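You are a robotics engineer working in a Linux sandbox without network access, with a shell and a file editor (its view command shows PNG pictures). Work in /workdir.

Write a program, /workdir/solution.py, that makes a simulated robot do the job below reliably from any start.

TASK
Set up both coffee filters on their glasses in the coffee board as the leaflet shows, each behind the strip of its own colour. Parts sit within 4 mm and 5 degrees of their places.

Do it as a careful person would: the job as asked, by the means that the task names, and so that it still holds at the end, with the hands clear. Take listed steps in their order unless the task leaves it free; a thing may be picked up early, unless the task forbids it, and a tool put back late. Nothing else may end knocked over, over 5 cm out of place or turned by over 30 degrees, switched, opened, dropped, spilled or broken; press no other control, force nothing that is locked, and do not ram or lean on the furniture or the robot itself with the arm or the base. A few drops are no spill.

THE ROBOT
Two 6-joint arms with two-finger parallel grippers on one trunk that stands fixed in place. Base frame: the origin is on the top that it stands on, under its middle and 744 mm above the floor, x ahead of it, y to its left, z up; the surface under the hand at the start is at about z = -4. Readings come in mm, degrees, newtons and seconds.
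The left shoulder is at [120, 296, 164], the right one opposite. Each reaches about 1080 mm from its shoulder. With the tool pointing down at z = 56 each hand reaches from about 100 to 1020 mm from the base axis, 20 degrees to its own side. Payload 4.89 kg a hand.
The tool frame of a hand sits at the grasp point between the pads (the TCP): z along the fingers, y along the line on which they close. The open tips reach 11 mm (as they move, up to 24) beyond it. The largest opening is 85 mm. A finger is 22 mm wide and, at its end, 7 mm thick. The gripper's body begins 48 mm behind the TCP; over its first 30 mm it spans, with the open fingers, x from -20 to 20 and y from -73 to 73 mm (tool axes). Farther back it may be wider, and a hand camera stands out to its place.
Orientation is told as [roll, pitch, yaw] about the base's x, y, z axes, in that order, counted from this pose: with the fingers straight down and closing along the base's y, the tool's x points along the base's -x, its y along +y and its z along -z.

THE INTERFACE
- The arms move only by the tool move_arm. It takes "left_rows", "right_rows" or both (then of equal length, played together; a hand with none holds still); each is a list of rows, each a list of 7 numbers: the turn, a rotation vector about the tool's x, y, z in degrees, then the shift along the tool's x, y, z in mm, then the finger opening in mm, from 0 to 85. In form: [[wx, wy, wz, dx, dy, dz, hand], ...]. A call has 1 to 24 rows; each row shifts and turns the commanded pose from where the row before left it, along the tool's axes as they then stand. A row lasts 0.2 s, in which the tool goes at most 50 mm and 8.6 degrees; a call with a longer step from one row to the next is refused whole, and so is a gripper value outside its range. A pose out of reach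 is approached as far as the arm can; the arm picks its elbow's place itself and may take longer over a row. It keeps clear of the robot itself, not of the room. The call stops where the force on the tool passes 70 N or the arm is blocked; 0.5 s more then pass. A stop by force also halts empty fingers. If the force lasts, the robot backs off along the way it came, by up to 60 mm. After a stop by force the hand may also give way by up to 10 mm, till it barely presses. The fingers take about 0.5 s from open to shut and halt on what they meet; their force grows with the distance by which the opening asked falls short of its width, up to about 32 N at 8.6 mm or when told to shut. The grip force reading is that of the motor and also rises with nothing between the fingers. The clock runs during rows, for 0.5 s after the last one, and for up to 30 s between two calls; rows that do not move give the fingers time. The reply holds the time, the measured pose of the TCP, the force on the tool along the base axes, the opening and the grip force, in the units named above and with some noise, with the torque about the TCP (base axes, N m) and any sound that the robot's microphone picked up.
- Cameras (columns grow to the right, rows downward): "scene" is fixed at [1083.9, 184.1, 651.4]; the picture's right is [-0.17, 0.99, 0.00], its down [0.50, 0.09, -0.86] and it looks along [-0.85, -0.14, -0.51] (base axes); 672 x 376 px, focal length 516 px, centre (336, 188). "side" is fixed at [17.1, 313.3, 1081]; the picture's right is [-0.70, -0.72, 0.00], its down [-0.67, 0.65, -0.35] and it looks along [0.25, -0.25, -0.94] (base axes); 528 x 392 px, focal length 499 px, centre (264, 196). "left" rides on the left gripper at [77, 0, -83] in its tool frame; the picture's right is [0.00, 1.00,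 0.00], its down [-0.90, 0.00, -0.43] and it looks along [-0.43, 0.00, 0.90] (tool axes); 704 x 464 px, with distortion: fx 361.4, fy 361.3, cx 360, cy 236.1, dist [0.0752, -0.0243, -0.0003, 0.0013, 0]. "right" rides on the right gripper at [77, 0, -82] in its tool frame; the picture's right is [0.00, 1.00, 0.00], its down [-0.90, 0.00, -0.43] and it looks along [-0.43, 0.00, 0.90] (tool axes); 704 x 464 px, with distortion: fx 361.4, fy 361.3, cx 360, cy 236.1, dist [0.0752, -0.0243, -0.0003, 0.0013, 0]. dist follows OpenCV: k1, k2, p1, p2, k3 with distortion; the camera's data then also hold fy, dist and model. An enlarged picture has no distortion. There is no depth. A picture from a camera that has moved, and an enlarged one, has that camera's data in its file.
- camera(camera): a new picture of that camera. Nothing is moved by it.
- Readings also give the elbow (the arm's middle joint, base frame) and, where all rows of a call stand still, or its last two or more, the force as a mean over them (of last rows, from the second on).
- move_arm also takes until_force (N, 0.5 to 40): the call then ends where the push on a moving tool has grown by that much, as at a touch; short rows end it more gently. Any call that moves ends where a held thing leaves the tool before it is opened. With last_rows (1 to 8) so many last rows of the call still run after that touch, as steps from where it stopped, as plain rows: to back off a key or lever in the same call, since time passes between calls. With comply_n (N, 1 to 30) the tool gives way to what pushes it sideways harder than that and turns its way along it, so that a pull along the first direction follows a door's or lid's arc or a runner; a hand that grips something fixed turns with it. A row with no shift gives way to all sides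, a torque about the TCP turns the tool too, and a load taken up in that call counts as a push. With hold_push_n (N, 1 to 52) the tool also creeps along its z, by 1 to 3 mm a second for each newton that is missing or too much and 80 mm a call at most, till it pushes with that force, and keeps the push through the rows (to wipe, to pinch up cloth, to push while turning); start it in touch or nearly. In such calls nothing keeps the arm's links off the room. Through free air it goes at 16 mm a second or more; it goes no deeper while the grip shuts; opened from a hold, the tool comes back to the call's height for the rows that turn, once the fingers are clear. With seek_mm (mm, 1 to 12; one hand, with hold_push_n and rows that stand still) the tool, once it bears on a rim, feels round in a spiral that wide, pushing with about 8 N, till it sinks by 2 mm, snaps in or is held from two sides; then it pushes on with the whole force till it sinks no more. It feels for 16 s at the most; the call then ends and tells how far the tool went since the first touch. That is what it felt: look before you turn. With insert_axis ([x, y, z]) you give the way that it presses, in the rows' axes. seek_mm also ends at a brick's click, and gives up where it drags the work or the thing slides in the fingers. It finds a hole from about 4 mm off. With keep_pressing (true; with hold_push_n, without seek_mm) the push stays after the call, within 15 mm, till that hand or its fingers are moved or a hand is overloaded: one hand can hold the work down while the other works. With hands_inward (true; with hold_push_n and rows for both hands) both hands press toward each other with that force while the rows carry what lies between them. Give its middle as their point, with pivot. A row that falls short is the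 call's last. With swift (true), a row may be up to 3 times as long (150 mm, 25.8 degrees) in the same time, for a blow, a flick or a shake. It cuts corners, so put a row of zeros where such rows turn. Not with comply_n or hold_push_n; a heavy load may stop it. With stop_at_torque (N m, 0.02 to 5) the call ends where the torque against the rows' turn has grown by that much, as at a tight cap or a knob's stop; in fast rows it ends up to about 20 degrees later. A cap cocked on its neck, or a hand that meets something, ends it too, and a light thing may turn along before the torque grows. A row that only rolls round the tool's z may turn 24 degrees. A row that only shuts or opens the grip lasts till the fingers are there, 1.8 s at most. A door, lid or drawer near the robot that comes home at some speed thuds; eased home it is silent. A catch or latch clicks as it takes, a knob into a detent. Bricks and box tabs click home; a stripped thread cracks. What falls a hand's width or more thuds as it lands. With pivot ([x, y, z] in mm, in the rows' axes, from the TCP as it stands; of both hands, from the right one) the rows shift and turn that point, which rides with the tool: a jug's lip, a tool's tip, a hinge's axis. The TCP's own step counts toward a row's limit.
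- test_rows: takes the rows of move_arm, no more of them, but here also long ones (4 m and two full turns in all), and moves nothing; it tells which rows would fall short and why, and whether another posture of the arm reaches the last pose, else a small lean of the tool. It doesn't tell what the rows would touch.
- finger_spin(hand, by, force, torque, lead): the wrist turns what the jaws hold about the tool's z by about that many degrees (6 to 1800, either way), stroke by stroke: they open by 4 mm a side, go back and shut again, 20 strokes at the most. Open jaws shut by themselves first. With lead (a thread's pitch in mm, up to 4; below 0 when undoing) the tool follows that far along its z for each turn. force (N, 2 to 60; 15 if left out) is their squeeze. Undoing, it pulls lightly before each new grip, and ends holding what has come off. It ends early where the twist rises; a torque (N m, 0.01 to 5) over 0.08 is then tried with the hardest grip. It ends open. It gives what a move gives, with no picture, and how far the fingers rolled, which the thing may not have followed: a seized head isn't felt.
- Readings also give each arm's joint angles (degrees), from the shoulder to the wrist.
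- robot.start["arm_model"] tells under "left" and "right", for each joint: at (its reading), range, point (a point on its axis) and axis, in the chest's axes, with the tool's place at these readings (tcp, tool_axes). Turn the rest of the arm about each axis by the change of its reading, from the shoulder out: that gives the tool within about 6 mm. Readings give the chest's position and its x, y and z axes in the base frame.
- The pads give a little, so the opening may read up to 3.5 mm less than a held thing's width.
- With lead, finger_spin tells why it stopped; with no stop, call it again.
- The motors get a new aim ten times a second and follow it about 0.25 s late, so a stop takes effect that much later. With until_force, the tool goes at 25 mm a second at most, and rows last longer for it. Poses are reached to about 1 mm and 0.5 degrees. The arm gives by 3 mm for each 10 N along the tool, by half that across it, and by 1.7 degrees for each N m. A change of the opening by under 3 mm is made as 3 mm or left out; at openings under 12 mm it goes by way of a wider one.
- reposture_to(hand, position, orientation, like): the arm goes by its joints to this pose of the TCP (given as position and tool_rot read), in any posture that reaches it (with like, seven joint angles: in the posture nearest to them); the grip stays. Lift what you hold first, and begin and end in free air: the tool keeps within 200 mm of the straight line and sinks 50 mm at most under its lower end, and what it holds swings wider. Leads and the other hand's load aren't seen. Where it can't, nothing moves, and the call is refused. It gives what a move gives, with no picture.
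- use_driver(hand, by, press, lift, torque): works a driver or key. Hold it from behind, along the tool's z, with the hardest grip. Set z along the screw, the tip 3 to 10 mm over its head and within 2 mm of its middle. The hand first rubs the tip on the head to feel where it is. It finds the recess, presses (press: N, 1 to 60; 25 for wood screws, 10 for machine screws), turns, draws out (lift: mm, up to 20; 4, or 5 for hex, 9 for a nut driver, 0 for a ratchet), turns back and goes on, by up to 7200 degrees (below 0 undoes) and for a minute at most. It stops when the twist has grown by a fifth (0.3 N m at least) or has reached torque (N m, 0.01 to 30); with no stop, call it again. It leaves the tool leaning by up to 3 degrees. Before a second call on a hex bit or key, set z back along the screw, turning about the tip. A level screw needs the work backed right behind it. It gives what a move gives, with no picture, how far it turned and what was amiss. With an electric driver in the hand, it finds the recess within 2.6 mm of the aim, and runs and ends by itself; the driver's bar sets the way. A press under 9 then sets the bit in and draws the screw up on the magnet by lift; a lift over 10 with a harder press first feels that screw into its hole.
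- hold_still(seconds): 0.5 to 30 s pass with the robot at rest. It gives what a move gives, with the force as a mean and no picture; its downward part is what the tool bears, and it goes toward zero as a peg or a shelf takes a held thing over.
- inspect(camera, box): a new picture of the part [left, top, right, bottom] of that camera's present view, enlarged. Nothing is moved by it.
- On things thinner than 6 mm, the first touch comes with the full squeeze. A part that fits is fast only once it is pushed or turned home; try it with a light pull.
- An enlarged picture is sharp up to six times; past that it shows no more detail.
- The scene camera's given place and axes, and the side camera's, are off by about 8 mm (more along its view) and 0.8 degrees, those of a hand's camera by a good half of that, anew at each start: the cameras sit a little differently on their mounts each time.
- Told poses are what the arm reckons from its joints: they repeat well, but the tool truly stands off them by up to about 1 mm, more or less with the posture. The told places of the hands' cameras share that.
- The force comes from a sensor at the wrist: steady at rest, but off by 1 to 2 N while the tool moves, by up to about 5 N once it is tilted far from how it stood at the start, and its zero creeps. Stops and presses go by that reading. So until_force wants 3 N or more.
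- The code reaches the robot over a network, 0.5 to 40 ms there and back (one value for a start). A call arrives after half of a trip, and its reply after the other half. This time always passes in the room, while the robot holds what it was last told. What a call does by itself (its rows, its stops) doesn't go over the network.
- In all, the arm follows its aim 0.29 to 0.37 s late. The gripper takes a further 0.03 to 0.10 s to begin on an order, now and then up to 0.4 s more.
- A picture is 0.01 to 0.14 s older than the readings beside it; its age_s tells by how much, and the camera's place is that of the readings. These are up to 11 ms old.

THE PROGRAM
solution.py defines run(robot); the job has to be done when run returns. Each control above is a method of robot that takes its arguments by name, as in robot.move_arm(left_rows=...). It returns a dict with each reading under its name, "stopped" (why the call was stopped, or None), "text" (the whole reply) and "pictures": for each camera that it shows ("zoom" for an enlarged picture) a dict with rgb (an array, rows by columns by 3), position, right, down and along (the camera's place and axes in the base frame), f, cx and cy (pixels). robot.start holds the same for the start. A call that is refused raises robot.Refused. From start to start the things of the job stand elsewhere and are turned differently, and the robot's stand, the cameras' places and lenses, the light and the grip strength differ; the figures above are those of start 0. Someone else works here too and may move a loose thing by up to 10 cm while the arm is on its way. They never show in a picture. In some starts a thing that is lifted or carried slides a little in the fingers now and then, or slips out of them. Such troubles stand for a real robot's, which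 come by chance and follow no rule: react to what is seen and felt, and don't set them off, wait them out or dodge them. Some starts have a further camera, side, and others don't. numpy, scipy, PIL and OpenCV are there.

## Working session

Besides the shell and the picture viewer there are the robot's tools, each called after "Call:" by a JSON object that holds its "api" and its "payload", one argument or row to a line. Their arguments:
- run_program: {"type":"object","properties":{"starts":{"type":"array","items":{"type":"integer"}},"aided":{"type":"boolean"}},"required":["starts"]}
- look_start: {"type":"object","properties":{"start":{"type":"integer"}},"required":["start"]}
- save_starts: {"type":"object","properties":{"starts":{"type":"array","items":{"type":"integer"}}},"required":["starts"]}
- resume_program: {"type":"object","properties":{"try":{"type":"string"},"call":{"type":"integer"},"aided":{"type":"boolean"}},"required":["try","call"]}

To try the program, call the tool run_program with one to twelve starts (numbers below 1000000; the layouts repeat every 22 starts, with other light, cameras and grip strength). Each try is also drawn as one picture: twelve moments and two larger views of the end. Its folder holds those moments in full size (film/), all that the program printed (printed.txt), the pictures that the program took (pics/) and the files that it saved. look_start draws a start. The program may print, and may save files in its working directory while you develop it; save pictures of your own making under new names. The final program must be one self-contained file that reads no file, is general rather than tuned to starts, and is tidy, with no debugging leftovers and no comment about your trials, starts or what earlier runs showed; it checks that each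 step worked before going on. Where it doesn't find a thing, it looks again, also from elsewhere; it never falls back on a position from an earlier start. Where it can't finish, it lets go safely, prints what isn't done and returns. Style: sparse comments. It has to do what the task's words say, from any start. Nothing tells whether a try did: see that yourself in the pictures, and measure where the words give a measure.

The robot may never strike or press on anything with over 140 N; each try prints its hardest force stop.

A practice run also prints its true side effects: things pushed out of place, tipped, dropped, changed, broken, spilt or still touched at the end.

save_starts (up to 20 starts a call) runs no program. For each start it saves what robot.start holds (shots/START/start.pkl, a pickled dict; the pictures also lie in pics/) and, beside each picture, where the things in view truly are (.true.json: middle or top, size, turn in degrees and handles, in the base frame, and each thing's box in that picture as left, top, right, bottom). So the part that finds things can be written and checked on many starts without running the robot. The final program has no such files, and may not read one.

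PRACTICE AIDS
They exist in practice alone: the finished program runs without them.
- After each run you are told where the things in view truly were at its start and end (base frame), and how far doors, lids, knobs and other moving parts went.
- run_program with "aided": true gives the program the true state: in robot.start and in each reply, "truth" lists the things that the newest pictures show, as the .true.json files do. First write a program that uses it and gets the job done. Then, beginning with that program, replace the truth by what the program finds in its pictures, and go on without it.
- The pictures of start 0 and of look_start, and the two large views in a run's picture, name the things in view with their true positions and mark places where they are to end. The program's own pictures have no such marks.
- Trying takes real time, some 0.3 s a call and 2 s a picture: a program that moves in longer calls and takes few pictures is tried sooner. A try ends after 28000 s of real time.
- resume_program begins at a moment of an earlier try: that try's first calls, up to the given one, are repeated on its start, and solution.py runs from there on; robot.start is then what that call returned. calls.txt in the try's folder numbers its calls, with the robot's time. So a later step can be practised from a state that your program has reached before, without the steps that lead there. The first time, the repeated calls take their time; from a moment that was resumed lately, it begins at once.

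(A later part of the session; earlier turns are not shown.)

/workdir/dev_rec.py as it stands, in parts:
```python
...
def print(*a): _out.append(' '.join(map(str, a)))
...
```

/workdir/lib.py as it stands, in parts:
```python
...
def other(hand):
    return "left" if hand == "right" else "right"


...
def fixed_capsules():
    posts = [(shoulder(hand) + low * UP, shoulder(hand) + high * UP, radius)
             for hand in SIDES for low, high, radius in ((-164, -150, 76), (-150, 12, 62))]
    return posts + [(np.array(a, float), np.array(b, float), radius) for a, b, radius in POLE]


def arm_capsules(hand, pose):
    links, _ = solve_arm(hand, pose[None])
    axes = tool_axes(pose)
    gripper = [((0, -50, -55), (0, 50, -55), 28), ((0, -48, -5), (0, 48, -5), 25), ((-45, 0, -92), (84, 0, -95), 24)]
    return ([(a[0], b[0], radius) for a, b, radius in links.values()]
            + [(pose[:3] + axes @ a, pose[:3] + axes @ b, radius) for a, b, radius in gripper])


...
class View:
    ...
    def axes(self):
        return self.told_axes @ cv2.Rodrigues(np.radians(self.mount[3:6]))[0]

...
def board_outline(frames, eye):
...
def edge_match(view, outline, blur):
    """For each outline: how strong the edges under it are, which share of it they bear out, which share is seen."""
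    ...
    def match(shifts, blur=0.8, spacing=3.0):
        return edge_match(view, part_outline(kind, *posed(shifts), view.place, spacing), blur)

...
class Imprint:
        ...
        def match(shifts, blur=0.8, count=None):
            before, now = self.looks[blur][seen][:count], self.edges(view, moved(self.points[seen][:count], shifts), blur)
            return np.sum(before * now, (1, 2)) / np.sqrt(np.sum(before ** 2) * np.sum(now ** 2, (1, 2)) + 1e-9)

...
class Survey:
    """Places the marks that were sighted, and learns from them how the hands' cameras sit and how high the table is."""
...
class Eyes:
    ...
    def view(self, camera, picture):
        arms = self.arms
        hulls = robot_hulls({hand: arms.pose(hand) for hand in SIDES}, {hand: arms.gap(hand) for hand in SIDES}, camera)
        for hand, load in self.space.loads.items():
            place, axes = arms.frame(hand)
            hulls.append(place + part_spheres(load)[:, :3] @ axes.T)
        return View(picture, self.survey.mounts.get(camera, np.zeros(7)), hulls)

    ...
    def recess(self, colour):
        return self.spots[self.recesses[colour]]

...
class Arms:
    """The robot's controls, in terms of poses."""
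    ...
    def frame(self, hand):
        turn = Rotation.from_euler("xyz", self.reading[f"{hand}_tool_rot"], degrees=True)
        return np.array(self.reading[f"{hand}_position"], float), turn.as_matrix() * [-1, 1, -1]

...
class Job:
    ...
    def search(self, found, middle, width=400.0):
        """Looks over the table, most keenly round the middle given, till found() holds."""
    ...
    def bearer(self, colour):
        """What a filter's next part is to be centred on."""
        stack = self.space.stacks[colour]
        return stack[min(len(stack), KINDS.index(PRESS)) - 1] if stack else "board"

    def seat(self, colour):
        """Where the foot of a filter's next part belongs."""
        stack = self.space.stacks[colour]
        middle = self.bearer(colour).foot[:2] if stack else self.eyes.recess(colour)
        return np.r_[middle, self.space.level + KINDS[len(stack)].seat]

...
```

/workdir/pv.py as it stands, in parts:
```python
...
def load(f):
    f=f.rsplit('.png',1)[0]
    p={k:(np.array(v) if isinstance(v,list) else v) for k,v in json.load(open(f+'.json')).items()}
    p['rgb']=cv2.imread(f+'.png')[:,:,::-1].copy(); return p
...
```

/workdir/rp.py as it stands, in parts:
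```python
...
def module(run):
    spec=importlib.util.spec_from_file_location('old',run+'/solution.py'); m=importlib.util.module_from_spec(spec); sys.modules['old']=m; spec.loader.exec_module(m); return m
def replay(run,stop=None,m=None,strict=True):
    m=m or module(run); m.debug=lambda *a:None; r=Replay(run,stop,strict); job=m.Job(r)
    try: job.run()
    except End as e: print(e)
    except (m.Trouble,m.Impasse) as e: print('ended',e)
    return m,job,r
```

```bash
cd /workdir && tail -28 runs/020_start209/out.txt | cut -c1-200; grep -n "blocked" -B2 -A2 runs/020_start209/out.txt runs/020_start211/out.txt | cut -c1-160; cat src/20_body.py
```

```text
  File "solution.py", line 1587, in look_further
    self.pilot.go(hand, pose)
    ~~~~~~~~~~~~~^^^^^^^^^^^^
  File "solution.py", line 1477, in go
    self.make_way(hand, np.array([path[0], goal, *then]), way)
    ~~~~~~~~~~~~~^^^^^^^^^^^^^^^^^^^^^^^^^^^^^^^^^^^^^^^^^^^^^
  File "solution.py", line 1507, in make_way
    self.drive(idle, poses[k])
    ~~~~~~~~~~^^^^^^^^^^^^^^^^
  File "solution.py", line 1471, in drive
    self.arms.follow(hand, path, 30.0 if hand in self.space.loads else 42.0)
    ~~~~~~~~~~~~~~~~^^^^^^^^^^^^^^^^^^^^^^^^^^^^^^^^^^^^^^^^^^^^^^^^^^^^^^^^
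  File "solution.py", line 1344, in follow
    if self.play(hand, self.rows(hand, poses)):
       ~~~~~~~~~^^^^^^^^^^^^^^^^^^^^^^^^^^^^^^
  File "solution.py", line 1312, in play
    self.reading = self.robot.move_arm(**{f"{hand}_rows": rows}, **options)
                   ~~~~~~~~~~~~~~~~~~~^^^^^^^^^^^^^^^^^^^^^^^^^^^^^^^^^^^^^
  File "solution.py", line 1892, in call
    o = getattr(s.r, name)(**kw)
           ~~~~~~~~~~~~^^
Refused: row 1 steps farther than a row can; nothing moved

real 583 cpu 93
runs/020_start209/out.txt-11-  put_down -40 215
runs/020_start209/out.txt-12-  insert right [0. 1.] [0. 0.] 6.9
runs/020_start209/out.txt:13:  blocked [1.8 1.4 2.1] [-30.  19.]
runs/020_start209/out.txt-14-  insert right [0. 1.] [ 1.  -0.5] -0.3
runs/020_start209/out.txt-15-silver plate call 258 t 389.9
--
runs/020_start211/out.txt-2-The glass of the silver filter: it is not where it was.
runs/020_start211/out.txt-3-  insert right [-90.   0.] [0. 0.] 7.4
runs/020_start211/out.txt:4:  blocked [ 0.6 -0.4 -0.3] [-40.  29.]
runs/020_start211/out.txt-5-  insert right [-90.   0.] [ 1.  -0.5] 0.1
runs/020_start211/out.txt-6-gold glass call 85 t 121.8


# ---------------------------------------------------------------- the robot's body

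UPPER_ARM, FOREARM, WRIST_OFFSET, WRIST_LINK, TOOL_LENGTH = 425.0, 392.0, 134.0, 100.0, 242.0
CAMERA_PLACE = np.array([77.0, 0.0, -83.0])  # in the tool's frame
FOOTPLATE = np.array([100.0, 100.0, 12.0])  # under each arm: half sizes and height
POLE_FOOT = np.array([0.0, 0.0, 62.0, 55.0])  # x, y, top, radius
POLE_BRACKET = np.array([-26.0, 0.0, 86.0, 0.0]), np.array([91.0, 30.0, 22.0])  # frame, half sizes
POLE = [((-8, 0, 100), (-150, 0, 750), 23), ((-140, -50, 885), (-140, 50, 885), 110)]


def shoulder(hand):
    return np.array([60.0, 420.0 * SIDES[hand], 164.0])


def other(hand):
    return "left" if hand == "right" else "right"


def tip_reach(gap):
    """How far the fingertips reach beyond the TCP at an opening."""
    return np.sqrt(57.15 ** 2 - (gap / 2 - 5.7) ** 2) - 32.85


def tool_axes(poses):
    ahead, tilt = heading(poses[..., 3]), np.radians(poses[..., 4:5])
    return np.stack([np.sin(tilt) * UP - np.cos(tilt) * ahead, heading(poses[..., 3] + 90),
                     -np.cos(tilt) * UP - np.sin(tilt) * ahead], -1)


def solve_arm(hand, poses):
    """The links as capsules (end, end, radius) for many poses, and how far the joints stay from their limits."""
    side, base, axes = SIDES[hand], shoulder(hand), tool_axes(poses)
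    along = axes[..., 2]
    wrist = poses[:, :3] - TOOL_LENGTH * along
    reach = length((wrist - base)[:, :2])
    swing = bearing(wrist - base) + side * np.degrees(np.arcsin(WRIST_OFFSET / np.maximum(reach, WRIST_OFFSET)))
    ahead, inward = heading(swing), heading(swing - 90 * side)
    link = side * np.cross(inward, along)
    bend = np.degrees(np.arcsin(np.minimum(length(link), 1)))
    link = unit(link)
    knuckle = wrist - WRIST_LINK * link
    out, rise = np.sum((knuckle - base) * ahead, 1), knuckle[:, 2] - base[2]
    span = np.hypot(out, rise)
    lean = np.arctan2(out, rise) - np.arccos(np.clip(
        (UPPER_ARM ** 2 + span ** 2 - FOREARM ** 2) / (2 * UPPER_ARM * span), -1, 1))
    elbow = base + UPPER_ARM * (ahead * np.sin(lean)[:, None] + UP * np.cos(lean)[:, None])
    roll = np.degrees(np.arctan2(-np.sum(axes[..., 1] * link, 1), -np.sum(axes[..., 0] * link, 1)))
    slack = np.min([3 * (162 - abs(wrap(swing))), 3 * (165 - abs(roll)), 3 * (np.degrees(lean) + 85),
                    3 * (bend - 25), span - 156, 795 - span, reach - 165], 0)
    links = {"shoulder": (base + 38 * inward, base + 158 * inward, 62),
             "upper arm": (base + 138 * inward, elbow + 138 * inward, 52),
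             "elbow": (elbow + 10 * inward, elbow + 150 * inward, 62),
             "forearm": (elbow + 7 * inward, knuckle - 127 * inward, 42),
             "wrist 1": (knuckle - 147 * inward, knuckle - 7 * inward, 42),
             "wrist 2": (knuckle - 20 * link, knuckle + 100 * link, 42),
             "wrist 3": (wrist - 20 * along, wrist + 135 * along, 42)}
    return links, slack


def hand_spheres(gap):
    """Spheres (x, y, z, radius) in the tool's frame that fill the fingers, the gripper and its camera."""
    tip, half = tip_reach(gap), gap / 2
    finger = [(x, half + 4, tip - 3.5, 4) for x in (-7.5, 0, 7.5)]
    finger += [(x, half + 7, tip - back, 7.5) for x in (-4.5, 4.5) for back in (13, 23, 33)]
    finger += [(x, half + y, tip - 49, 11) for x in (-6, 6) for y in (9, 23)]
    finger += [(0, half / 2 + 37, tip / 2 - 62, 16), (0, 50, -80, 17), (0, half / 2 + 8, tip / 2 - 62, 20)]
    body = [(0, 0, -72, 26), (0, 0, -100, 40), (-45, 0, -85, 17), (-45, 0, -102, 17),
            (56, 0, -108, 12), (84, 0, -95, 23)]
    return np.vstack([finger, np.array(finger) * [1, -1, 1, 1], body])


def fixed_capsules():
    posts = [(shoulder(hand) + low * UP, shoulder(hand) + high * UP, radius)
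             for hand in SIDES for low, high, radius in ((-164, -150, 76), (-150, 12, 62))]
    return posts + [(np.array(a, float), np.array(b, float), radius) for a, b, radius in POLE]


def arm_capsules(hand, pose):
    links, _ = solve_arm(hand, pose[None])
    axes = tool_axes(pose)
    gripper = [((0, -50, -55), (0, 50, -55), 28), ((0, -48, -5), (0, 48, -5), 25), ((-45, 0, -92), (84, 0, -95), 24)]
    return ([(a[0], b[0], radius) for a, b, radius in links.values()]
            + [(pose[:3] + axes @ a, pose[:3] + axes @ b, radius) for a, b, radius in gripper])


def robot_hulls(poses, gaps, camera):
    """Point sets whose hulls cover the robot, as a camera may see it."""
    ball = unit(grid(*[(-1, 0, 1)] * 3))
    capsules = fixed_capsules()
    ring = POLE_FOOT[3] * heading(np.arange(0.0, 360, 30))
    hulls = [np.vstack([ring, ring + POLE_FOOT[2] * UP]), POLE_BRACKET[0][:3] + grid(*[(-1, 1)] * 3) * POLE_BRACKET[1]]
    for hand, pose in poses.items():
        capsules += arm_capsules(hand, pose)[:4 if hand == camera else None]
        hulls.append(shoulder(hand) * [1, 1, 0] + grid((-1, 1), (-1, 1), (0, 1)) * FOOTPLATE)
    if camera in poses:
        tip, half = tip_reach(gaps[camera]), gaps[camera] / 2
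        for box in (grid((-14, 14), (half - 2, half + 17), (tip - 42, tip + 3)),
                    grid((-22, 22), (half - 2, half + 38), (tip - 60, tip - 36)),
                    grid((-22, 22), (0, 75), (-75, -42))):
            hulls += [poses[camera][:3] + (box * [1, y, 1]) @ tool_axes(poses[camera]).T for y in (-1, 1)]
    return hulls + [np.vstack([a + radius * ball, b + radius * ball]) for a, b, radius in capsules]
```

```bash
cd /workdir && cat > g1.py <<'E'
import pickle,glob,re,numpy as np,sys
import lib as m
from scipy.spatial.transform import Rotation
def segd(a,b,c,d):
    P=np.linspace(a,b,40);Q=np.linspace(c,d,40);return np.linalg.norm(P[:,None]-Q,axis=2).min()
names=["shoulder","upper","elbow","fore","w1","w2","w3","g1","g2","cam"]
for run in sorted(glob.glob('runs/01[3-9]*')+glob.glob('runs/02*')):
    try: R=pickle.load(open(run+'/replies.pkl','rb'))
    except Exception: continue
    last=R[0][2]
    for n,(nm,kw,o) in enumerate(R):
        if nm in('test_rows','move_arm') and ('would meet' in o['text']):
            hand='left' if 'left_rows' in kw else 'right'
            class X: start=last
            A=m.Arms(X); place,axes=A.frame(hand)
            row=int(re.search(r'\(row (\d+):',o['text']).group(1)); why=re.search(r'would meet ([^;]*); short by ([\d.]+)',o['text'])
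            res=[]
            for k,r in enumerate(kw[hand+'_rows'][:row]):
                place=place+axes@np.array(r[3:6]); axes=axes@Rotation.from_rotvec(r[:3],degrees=True).as_matrix()
                _,t,y=Rotation.from_matrix(axes*[-1,1,-1]).as_euler('xyz',degrees=True)
                pose=np.r_[place,y,t]
                if k>=row-2:
                    C=m.arm_capsules(hand,pose);D=m.arm_capsules(m.other(hand),A.pose(m.other(hand))) if 'other' in why.group(1) else m.fixed_capsules()[-2:]
                    res.append(min((round(segd(a,b,c,d)-r1-r2),names[i],names[j]) for i,(a,b,r1) in enumerate(C) for j,(c,d,r2) in enumerate(D)))
            print(run[5:],n,nm,hand,row,why.groups(),res)
        if nm=='move_arm': last=o
E
OMP_NUM_THREADS=1 python g1.py
```

```text
014_start73 391 test_rows left 21 ('the other arm', '3.0') [(25, 'w3', 'elbow'), (20, 'w3', 'elbow')]
014_start73 392 test_rows left 21 ('the other arm', '3.0') [(24, 'w3', 'elbow'), (20, 'w3', 'elbow')]
014_start73 393 test_rows left 21 ('the other arm', '2.0') [(26, 'w3', 'elbow'), (22, 'w3', 'elbow')]
015_start94 211 test_rows left 24 ("the robot's body", '15.0') [(47, 'elbow', 'shoulder'), (44, 'elbow', 'shoulder')]
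017_start104 346 test_rows left 22 ('the other arm', '3.0') [(16, 'upper', 'g1'), (14, 'upper', 'g1')]
017_start104 347 test_rows left 21 ('the other arm', '9.0') [(17, 'upper', 'g1'), (15, 'upper', 'g1')]
017_start105 151 move_arm right 5 ("the robot's body", '10.0') [(242, 'shoulder', 'shoulder'), (230, 'elbow', 'shoulder')]
017_start105 153 move_arm right 1 ("the robot's body", '4.0') [(235, 'elbow', 'shoulder')]
017_start88 307 test_rows left 19 ('the other arm', '3.0') [(33, 'elbow', 'cam'), (31, 'elbow', 'cam')]
017_start88 308 test_rows left 17 ('the other arm', '5.0') [(34, 'elbow', 'cam'), (31, 'elbow', 'cam')]
020_start208 117 move_arm right 9 ("the robot's body", '4.0') [(30, 'elbow', 'shoulder'), (30, 'elbow', 'shoulder')]
020_start208 175 test_rows right 21 ('the other arm', '6.0') [(16, 'w3', 'upper'), (16, 'w3', 'upper')]
020_start208 447 test_rows right 10 ('the other arm', '17.0') [(14, 'g2', 'shoulder'), (11, 'g2', 'shoulder')]
020_start208 448 test_rows right 16 ('the other arm', '16.0') [(42, 'w3', 'upper'), (-15, 'w2', 'upper')]
020_start208 449 test_rows right 4 ('the other arm', '11.0') [(9, 'cam', 'upper'), (12, 'cam', 'upper')]
020_start208 450 test_rows right 16 ('the other arm', '27.0') [(13, 'w3', 'upper'), (-34, 'w3', 'upper')]
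020_start208 451 test_rows right 3 ('the other arm', '5.0') [(7, 'cam', 'upper'), (9, 'cam', 'upper')]
020_start208 453 test_rows right 4 ('the other arm', '20.0') [(22, 'cam', 'upper'), (30, 'cam', 'upper')]
020_start209 410 test_rows left 20 ('the other arm', '5.0') [(23, 'g2', 'upper'), (26, 'cam', 'upper')]
020_start209 418 move_arm left 3 ('the other arm', '16.0') [(2, 'fore', 'g2'), (5, 'fore', 'g2')]
```

```bash
cd /workdir && sed -n 1,134p src/50_outline.py; python - <<'E'
import pickle
L=pickle.load(open('runs/020_start210/log.pkl','rb'))
print(L[-1]['truth'][:2]); print(L[-1]['where'],L[-1]['tag'])
E
```

```text
# ---------------------------------------------------------------- outlines

# Circular edges (radius, height, face): face is 1 where the edge bounds an upper face, -1 for a lower one.
# The first is the rim by which the part is located.
CIRCLES = {GLASS: [(28.9, 74.5, 1), (26.4, 74.5, 1)],
           PLATE: [(39.9, 20.7, 1), (38.2, 20.7, 1), (28.1, 17.7, 1)],
           CHAMBER: [(23.7, 52.3, 1), (27.3, 54.3, 1), (25.7, 0.5, -1)],
           PRESS: [(22.9, 3.5, 1), (5.7, 31.0, 1)],
           LID: [(29.3, 7.0, 1), (7.8, 25.0, 1), (7.5, 15.0, -1)]}
# Walls (radius and height below, radius and height above).
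WALLS = {GLASS: (25.5, 0, 28.6, 73), PLATE: (39.5, 10, 39.7, 21), CHAMBER: (26.2, 0, 26.2, 52),
         PRESS: (5.8, 18, 5.8, 31), LID: (7.9, 15, 7.9, 25)}
COMPASS = heading(np.arange(0.0, 360, 10))


def rim_height(kind):
    return CIRCLES[kind][0][1]


def rim_of(part):
    return part.foot + rim_height(part.kind) * part.axis


def part_outline(kind, feet, axes, eye, spacing=3.0):
    """Edge points, their tangents and whether they face the eye, for many poses of a part."""
    feet, axes = np.broadcast_arrays(np.atleast_2d(feet), axes)
    high = np.sum((eye - feet) * axes, 1)[:, None]
    toward = eye - feet - high * axes + 1e-6
    out = length(toward)[:, None]
    points, tangents, shown = [], [], []
    for radius, height, face in CIRCLES[kind]:
        angles = np.linspace(0, 360, int(2 * np.pi * radius / spacing), endpoint=False)
        ring = radius * heading(angles) + height * UP
        points.append(np.broadcast_to(ring, (len(feet), *ring.shape)))
        tangents.append(np.broadcast_to(heading(angles + 90), points[-1].shape))
        shown.append((face * (high - height) > 0) | (ring[:, 0] * out > radius ** 2) | (kind is GLASS))
    r0, h0, r1, h1 = WALLS[kind]
    shares = np.linspace(0.1, 0.9, int((h1 - h0) / spacing / 1.5) + 1)[:, None]
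    for side in (-1, 1):
        limb = heading(side * np.degrees(np.arccos(np.minimum(r1 / out, 1))))
        points.append((r0 + (r1 - r0) * shares) * limb + (h0 + (h1 - h0) * shares) * UP)
        tangents.append(np.broadcast_to(unit((r1 - r0) * limb + (h1 - h0) * UP), points[-1].shape))
        shown.append(np.broadcast_to(np.clip(2 * (out - r1) / np.hypot(out, high), 0, 1), points[-1].shape[:2]))
    points, tangents, shown = (np.concatenate(column, 1) for column in (points, tangents, shown))
    for radius, height, _ in CIRCLES[kind] * (kind is not GLASS):
        t = (height - points[..., 2]) / (high - points[..., 2] + 1e-6)
        crossing = np.hypot(points[..., 0] + t * (out - points[..., 0]), points[..., 1] * (1 - t))
        shown = shown * ~((t > 0) & (t < 1) & (crossing < radius - 0.5) & (abs(height - points[..., 2]) > 5))
    frames = np.stack([unit(toward), np.cross(axes, unit(toward)), axes], 1)
    return feet[:, None] + points @ frames, tangents @ frames, shown


def board_outline(frames, eye):
    def rectangle(middle, half, sides=range(4)):
        for k in sides:
            normal, tangent = heading(90.0 * k), heading(90.0 * k + 90)
            for offset in np.arange(3 - half[1 - k % 2], half[1 - k % 2] - 2, 4):
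                yield middle + half[k % 2] * normal + offset * tangent, tangent

    local = into_frame(frames[0], eye)
    edges = [*rectangle(BOARD[2] * UP, BOARD),
             *rectangle(0 * UP, BOARD, [k for k in range(4) if local @ heading(90.0 * k) > BOARD[k % 2] + 20])]
    for x in (-RECESS_X, RECESS_X):
        edges += rectangle(np.array([x, STRIP_Y, BOARD[2]]), STRIP)
        edges += [([x, 0, BOARD[2]] + RECESS_RADIUS * heading(a), heading(a + 90)) for a in np.arange(0.0, 360, 8)]
    points, tangents = np.array(edges).swapaxes(0, 1)
    return (from_frame(frames[:, None], points), from_frame(frames[:, None] * [0, 0, 0, 1], tangents),
            np.ones((len(frames), len(points))))


def edge_match(view, outline, blur):
    """For each outline: how strong the edges under it are, which share of it they bear out, which share is seen."""
    points, tangents, shown = outline
    pixels = view.project(points)
    dx, dy = np.moveaxis(unit(view.project(points + tangents) - pixels), -1, 0)
    trace, cosine, sine = np.moveaxis(sample(view.slopes(blur), pixels), -1, 0)
    across = (cosine * (dy * dy - dx * dx) - 2 * sine * dx * dy) / (trace + FAINT ** 2)
    agreement = np.maximum(across, 0) ** 3
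    seen = shown * view.sees(points)
    total = np.maximum(seen.sum(1), 0.3 * shown.sum(1))
    return ((seen * agreement * trace ** 0.3).sum(1) / total, (seen * agreement).sum(1) / total,
            seen.sum(1) / shown.sum(1))


def sight_frame(view, point, radius):
    """Steps that move a thing's outline by about a pixel: two across the line of sight and one along it."""
    ray = point - view.place
    right = unit(np.cross(view.axes[:, 1], ray))
    return np.array([right, np.cross(unit(ray), right), ray / radius]) / view.scale(point)


def fit_outline(view, kind, posed, guesses, blur, tries=2):
    """Fits a part's outline; posed turns shifts of about a pixel each into feet and axes."""
    def match(shifts, blur=0.8, spacing=3.0):
        return edge_match(view, part_outline(kind, *posed(shifts), view.place, spacing), blur)

    def refined(start):
        if blur > 2:
            start, _ = climb(lambda shifts: match(shifts, blur, 6.0)[0], start, [blur] * len(start), 2)
        return climb(lambda shifts: match(shifts)[0], start, [min(blur, 1.6)] * len(start), 6)

    rough = np.concatenate([match(some, blur, 6.0)[0] for some in np.array_split(guesses, len(guesses) // 2000 + 1)])
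    best, _ = max(map(refined, guesses[np.argsort(-rough)[:tries]]), key=lambda pair: pair[1])
    feet, axes = np.broadcast_arrays(*posed(best[None]))
    return Part(kind, feet[0], axis=axes[0], support=match(best[None])[1][0])


def fit_part(view, kind, foot, reach):
    """Fits an upright part within reach of a guess."""
    rim = foot + rim_height(kind) * UP
    steps, scale = sight_frame(view, rim, kind.radius), view.scale(rim)
    limits = np.array([reach + 2, reach + 2, 0.04 * kind.radius]) * scale
    blur = 0.8 if reach * scale < 9 else 1.6
    offsets = spaced(reach * scale, 1.8 * blur)
    return fit_outline(view, kind, lambda shifts: (foot + np.clip(shifts, -limits, limits) @ steps, UP),
                       grid(offsets, offsets, [0]), blur)


def fit_board(view, frame, reach):
    """Fits the board near a guess. Gives its frame and the share of its edges that the picture bears out."""
    steps, scale = np.eye(4), view.scale(frame[:3])
    steps[:3, :3] = sight_frame(view, frame[:3] + BOARD[2] * UP, 100.0)
    steps[3] *= 0.6 / scale
    best = np.zeros(4)
    for blur, stride, rounds in ((4.0, reach * scale / 3, 3), (1.6, 2.0, 2), (0.8, 0.8, 5)):
        def score(shifts):
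            return edge_match(view, board_outline(frame + shifts @ steps, view.place), blur)[0]

        best, _ = climb(score, best, [stride] * 4, rounds)
    frame = frame + best @ steps
    _, support, seen = edge_match(view, board_outline(frame[None], view.place), 0.8)
    return frame, support[0] * (seen[0] > 0.4)
[{'name': 'coffee glass', 'centre': [266.0, 47.0, 44.0], 'size': [58.0, 58.0, 75.0], 'yaw': 96.0, 'tilt': 0, 'foot_top_z': [6.0, 81.0]}, {'name': 'silver filter plate', 'centre': [245.0, 175.0, 83.0], 'size': [80.0, 80.0, 21.0], 'yaw': -20.0, 'tilt': 0, 'foot_top_z': [72.0, 93.0]}]
['set_up', 'set_up', 'place', 'look', 'picture'] gold lid
```

```bash
cd /workdir && cat > g2.py <<'E'
import pickle,glob,re,numpy as np,sys
K=['glass','plate','chamber','press','lid']
def final(run):
    L=pickle.load(open(run+'/log.pkl','rb')); T={}; 
    board=[t for l in L for t in (l['truth'] or []) if t['name']=='coffee board']
    if not board: return None
    b=board[-1]; a=np.radians(b['yaw']); u=np.array([np.cos(a),np.sin(a)]); c=np.array(b['centre'][:2])
    rec={'silver':c-65*u,'gold':c+65*u}
    for l in L:
        for t in l['truth'] or []:
            p=np.array(t['centre'][:2])
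            for col in rec:
                k=t['name'].split()[-1]
                if k in K and np.linalg.norm(p-rec[col])<10: T[col,k]=p,t['tilt']
    return rec,T
if __name__=='__main__':
  absd={k:[] for k in K}; rel={k:[] for k in K}; worst=[]
  for run in sorted(sum((glob.glob(f'runs/{p}*') for p in sys.argv[1:]),[])):
    try: rec,T=final(run); out=open(run+'/out.txt').read()
    except Exception as e: continue
    ins={}; tag=None
    for l in out.split('\n'):
        mm=re.match(r'(silver|gold) (\w+) call',l)
        if mm: tag=mm.groups()
        mm=re.match(r'  insert (\w+) \[ *(\S+) +(\S+?) *\]',l)
        if mm: ins[tag]=(mm.group(1),float(mm.group(2)),float(mm.group(3)))
    w=0
    for (col,k),(p,tilt) in T.items():
        i=K.index(k); below=rec[col] if i==0 else T.get((col,K[min(i,3)-1]),(None,))[0]
        if below is None or (col,k) not in ins: continue
        absd[k].append(np.linalg.norm(p-rec[col])); y=np.radians(ins[col,k][1]); d=p-below; w=max(w,absd[k][-1])
        rel[k].append([d@[np.cos(y),np.sin(y)],d@[-np.sin(y),np.cos(y)],ins[col,k][2],ins[col,k][0]=='left',tilt])
    worst.append((round(float(w),1),run[5:]))
  for k in K:
    r=np.array(rel[k]); print(k,len(r),'abs mean/90/max',np.round([np.mean(absd[k]),np.percentile(absd[k],90),max(absd[k])],1),'rel mean',r[:,:2].mean(0).round(2),'sd',r[:,:2].std(0).round(2),'max',np.hypot(*r[:,:2].T).max().round(1),'tilt',r[:,4].max())
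  print(sorted(worst)[::-1][:6])
E
python g2.py 013 014 015 016 017 018 020
```

```text
glass 53 abs mean/90/max [0.8 1.6 1.8] rel mean [-0.   -0.07] sd [0.72 0.64] max 1.8 tilt 0.0
plate 48 abs mean/90/max [1.2 2.1 2.5] rel mean [-0.21 -0.04] sd [0.74 0.76] max 2.0 tilt 0.0
chamber 34 abs mean/90/max [1.4 2.5 3.5] rel mean [-0.    0.03] sd [0.66 0.55] max 1.4 tilt 0.0
press 34 abs mean/90/max [1.7 2.8 4.3] rel mean [-0.26  0.02] sd [0.65 0.55] max 1.4 tilt 0.0
lid 34 abs mean/90/max [1.5 2.6 3.4] rel mean [-0.23  0.02] sd [0.54 0.57] max 1.4 tilt 0.0
[(4.3, '015_start92'), (3.7, '020_start208'), (3.5, '015_start98'), (2.9, '013_start53'), (2.8, '015_start95'), (2.7, '020_start211')]
```

```bash
cd /workdir && cat > g3.py <<'E'
import sys,numpy as np
from rp import *
from g2 import final
run=sys.argv[1]; m=module(run); rec,T=final(run)
old=m.Job.insert
def insert(self,hand,seat,yaw):
    col=min(rec,key=lambda c:np.linalg.norm(rec[c]-seat[:2])); b=self.bearer(col)
    if b!='board':
        print(run[5:],col,b.kind.name,hand,'est',(seat[:2]-self.eyes.recess(col)).round(1),'true',(T[col,b.kind.name][0]-rec[col]).round(1))
    return old(self,hand,seat,yaw)
m.Job.insert=insert
replay(run,m=m)
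E
(OMP_NUM_THREADS=1 python g3.py runs/015_start92; OMP_NUM_THREADS=1 python g3.py runs/015_start95) > /tmp/a.txt 2>&1 & (OMP_NUM_THREADS=1 python g3.py runs/015_start98;  OMP_NUM_THREADS=1 python g3.py runs/020_start211) > /tmp/b.txt 2>&1; wait; cat /tmp/a.txt /tmp/b.txt
```

```text
015_start92 silver glass left est [-1.1 -0.8] true [-1.2 -0.6]
015_start92 gold glass right est [ 0.1 -0.5] true [ 0.2 -0.4]
015_start92 silver plate right est [-1.5 -0.3] true [-1.2 -1.6]
015_start92 gold plate right est [-0.4 -0.3] true [ 0.2 -0.4]
015_start92 silver chamber right est [-1.6 -0.9] true [-2.2 -2.6]
015_start92 silver chamber right est [-1.7 -0.8] true [-2.2 -2.6]
015_start92 gold chamber right est [-0.5 -0.8] true [ 0.2 -0.4]
015_start92 silver chamber right est [-1.4 -2.1] true [-2.2 -2.6]
015_start92 gold chamber right est [ 0.1 -0.8] true [ 0.2 -0.4]
015_start95 silver glass left est [-0.  -0.1] true [0.6 0.1]
015_start95 gold glass right est [0.3 0.1] true [ 0.4 -0.1]
015_start95 silver plate left est [ 0.6 -0.5] true [ 1.6 -0.9]
015_start95 gold plate right est [ 0.2 -0.4] true [ 0.4 -0.1]
015_start95 silver chamber right est [ 0.6 -0.1] true [2.6 0.1]
015_start95 gold chamber right est [0.1 0.6] true [ 0.4 -0.1]
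015_start95 silver chamber right est [ 1.5 -0.2] true [2.6 0.1]
015_start95 gold chamber left est [ 0.2 -0. ] true [ 0.4 -0.1]
015_start98 silver glass left est [ 0.4 -1.2] true [ 0.5 -1.6]
015_start98 gold glass right est [1.3 4.6] true [ 0.5 -1.4]
015_start98 silver plate left est [ 0.4 -0.5] true [0.5 0.4]
015_start98 gold plate right est [ 1.3 -1. ] true [ 1.5 -1.4]
015_start98 silver chamber left est [ 0.3 -0.7] true [0.5 0.4]
015_start98 gold chamber left est [ 1.4 -2. ] true [ 2.5 -2.4]
015_start98 silver chamber right est [0.5 0.7] true [0.5 0.4]
015_start98 gold chamber left est [ 1.6 -1.8] true [ 2.5 -2.4]
020_start211 silver glass left est [-0.3  1.1] true [-0.9  0. ]
020_start211 gold glass right est [-0.  -0.8] true [ 0.9 -1. ]
020_start211 silver plate left est [0.1 1. ] true [0.1 1. ]
020_start211 gold plate right est [-0.3  0.1] true [0.9 1. ]
020_start211 silver chamber left est [0.7 1.4] true [1.1 1. ]
020_start211 gold chamber left est [-0.3  1.5] true [0.9 1. ]
020_start211 silver chamber left est [0.6 1.9] true [1.1 1. ]
020_start211 gold chamber right est [0.  1.7] true [0.9 1. ]
```

```bash
cd /workdir && cat > g4.py <<'E'
import sys,numpy as np
from rp import *
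from g2 import final
run=sys.argv[1]; m=module(run); rec,T=final(run)
old=m.Survey.add; last={}
ofb=m.fit_board
def fb(view,frame,reach):
    f,s=ofb(view,frame,reach); last['s']=s; last['seen']=m.edge_match(view,m.board_outline(f[None],view.place),0.8)[2][0]; return f,s
m.fit_board=fb
res=[]
def add(self,key,hand,view,point,height,de):
    if isinstance(key,float):
        e=min(np.linalg.norm(point[:2]-r) for r in rec.values()); res.append((round(e,1),round(last['s'],2),round(last['seen'],2)))
    return old(self,key,hand,view,point,height,de)
m.Survey.add=add
replay(run,m=m)
res=np.array(res[16:]); print(run,len(res),'worst',res[np.argsort(-res[:,0])[:4]].tolist(),'lowest',res[np.argsort(res[:,1])[:5]].tolist())
E
(for r in 015_start92 015_start95 020_start210; do OMP_NUM_THREADS=1 python g4.py runs/$r; done) > /tmp/a.txt 2>&1 & (for r in 015_start98 020_start211 015_start94; do OMP_NUM_THREADS=1 python g4.py runs/$r; done) > /tmp/b.txt 2>&1; wait; cat /tmp/a.txt /tmp/b.txt
```

```text
runs/015_start92 41 worst [[1.4, 0.9, 0.86], [1.4, 0.9, 0.86], [1.4, 0.6, 0.79], [1.2, 0.6, 0.79]] lowest [[0.7, 0.51, 0.49], [0.3, 0.52, 0.86], [0.4, 0.52, 0.86], [0.6, 0.55, 0.92], [0.6, 0.55, 0.92]]
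runs/015_start95 42 worst [[1.4, 0.9, 0.61], [1.1, 0.69, 0.58], [1.1, 0.58, 0.94], [0.9, 0.58, 0.94]] lowest [[0.6, 0.48, 0.85], [0.4, 0.48, 0.85], [0.6, 0.51, 0.86], [0.6, 0.51, 0.86], [0.6, 0.51, 0.67]]
runs/020_start210 81 worst [[3.5, 0.81, 0.59], [2.9, 0.7, 0.52], [2.0, 0.93, 1.0], [1.9, 0.93, 1.0]] lowest [[1.3, 0.17, 0.73], [0.8, 0.47, 0.74], [0.9, 0.47, 0.74], [0.8, 0.51, 0.68], [0.8, 0.53, 0.76]]
runs/015_start98 39 worst [[5.9, 0.68, 0.48], [1.7, 0.72, 1.0], [1.4, 0.8, 0.43], [1.4, 0.57, 0.56]] lowest [[0.1, 0.47, 0.72], [1.3, 0.47, 0.72], [0.6, 0.5, 0.87], [0.6, 0.5, 0.87], [0.5, 0.51, 0.52]]
runs/020_start211 73 worst [[4.0, 0.77, 0.53], [3.5, 0.79, 0.69], [3.2, 0.79, 0.69], [2.8, 0.87, 0.92]] lowest [[0.9, 0.51, 0.68], [0.7, 0.51, 0.95], [1.3, 0.51, 0.68], [1.7, 0.51, 0.95], [1.4, 0.51, 0.91]]
runs/015_start94 53 worst [[1.9, 0.69, 0.85], [1.8, 0.69, 0.85], [1.8, 0.5, 0.83], [1.7, 0.69, 0.95]] lowest [[1.7, 0.5, 0.83], [1.8, 0.5, 0.83], [0.8, 0.53, 0.65], [0.9, 0.53, 0.65], [0.9, 0.53, 0.98]]
```

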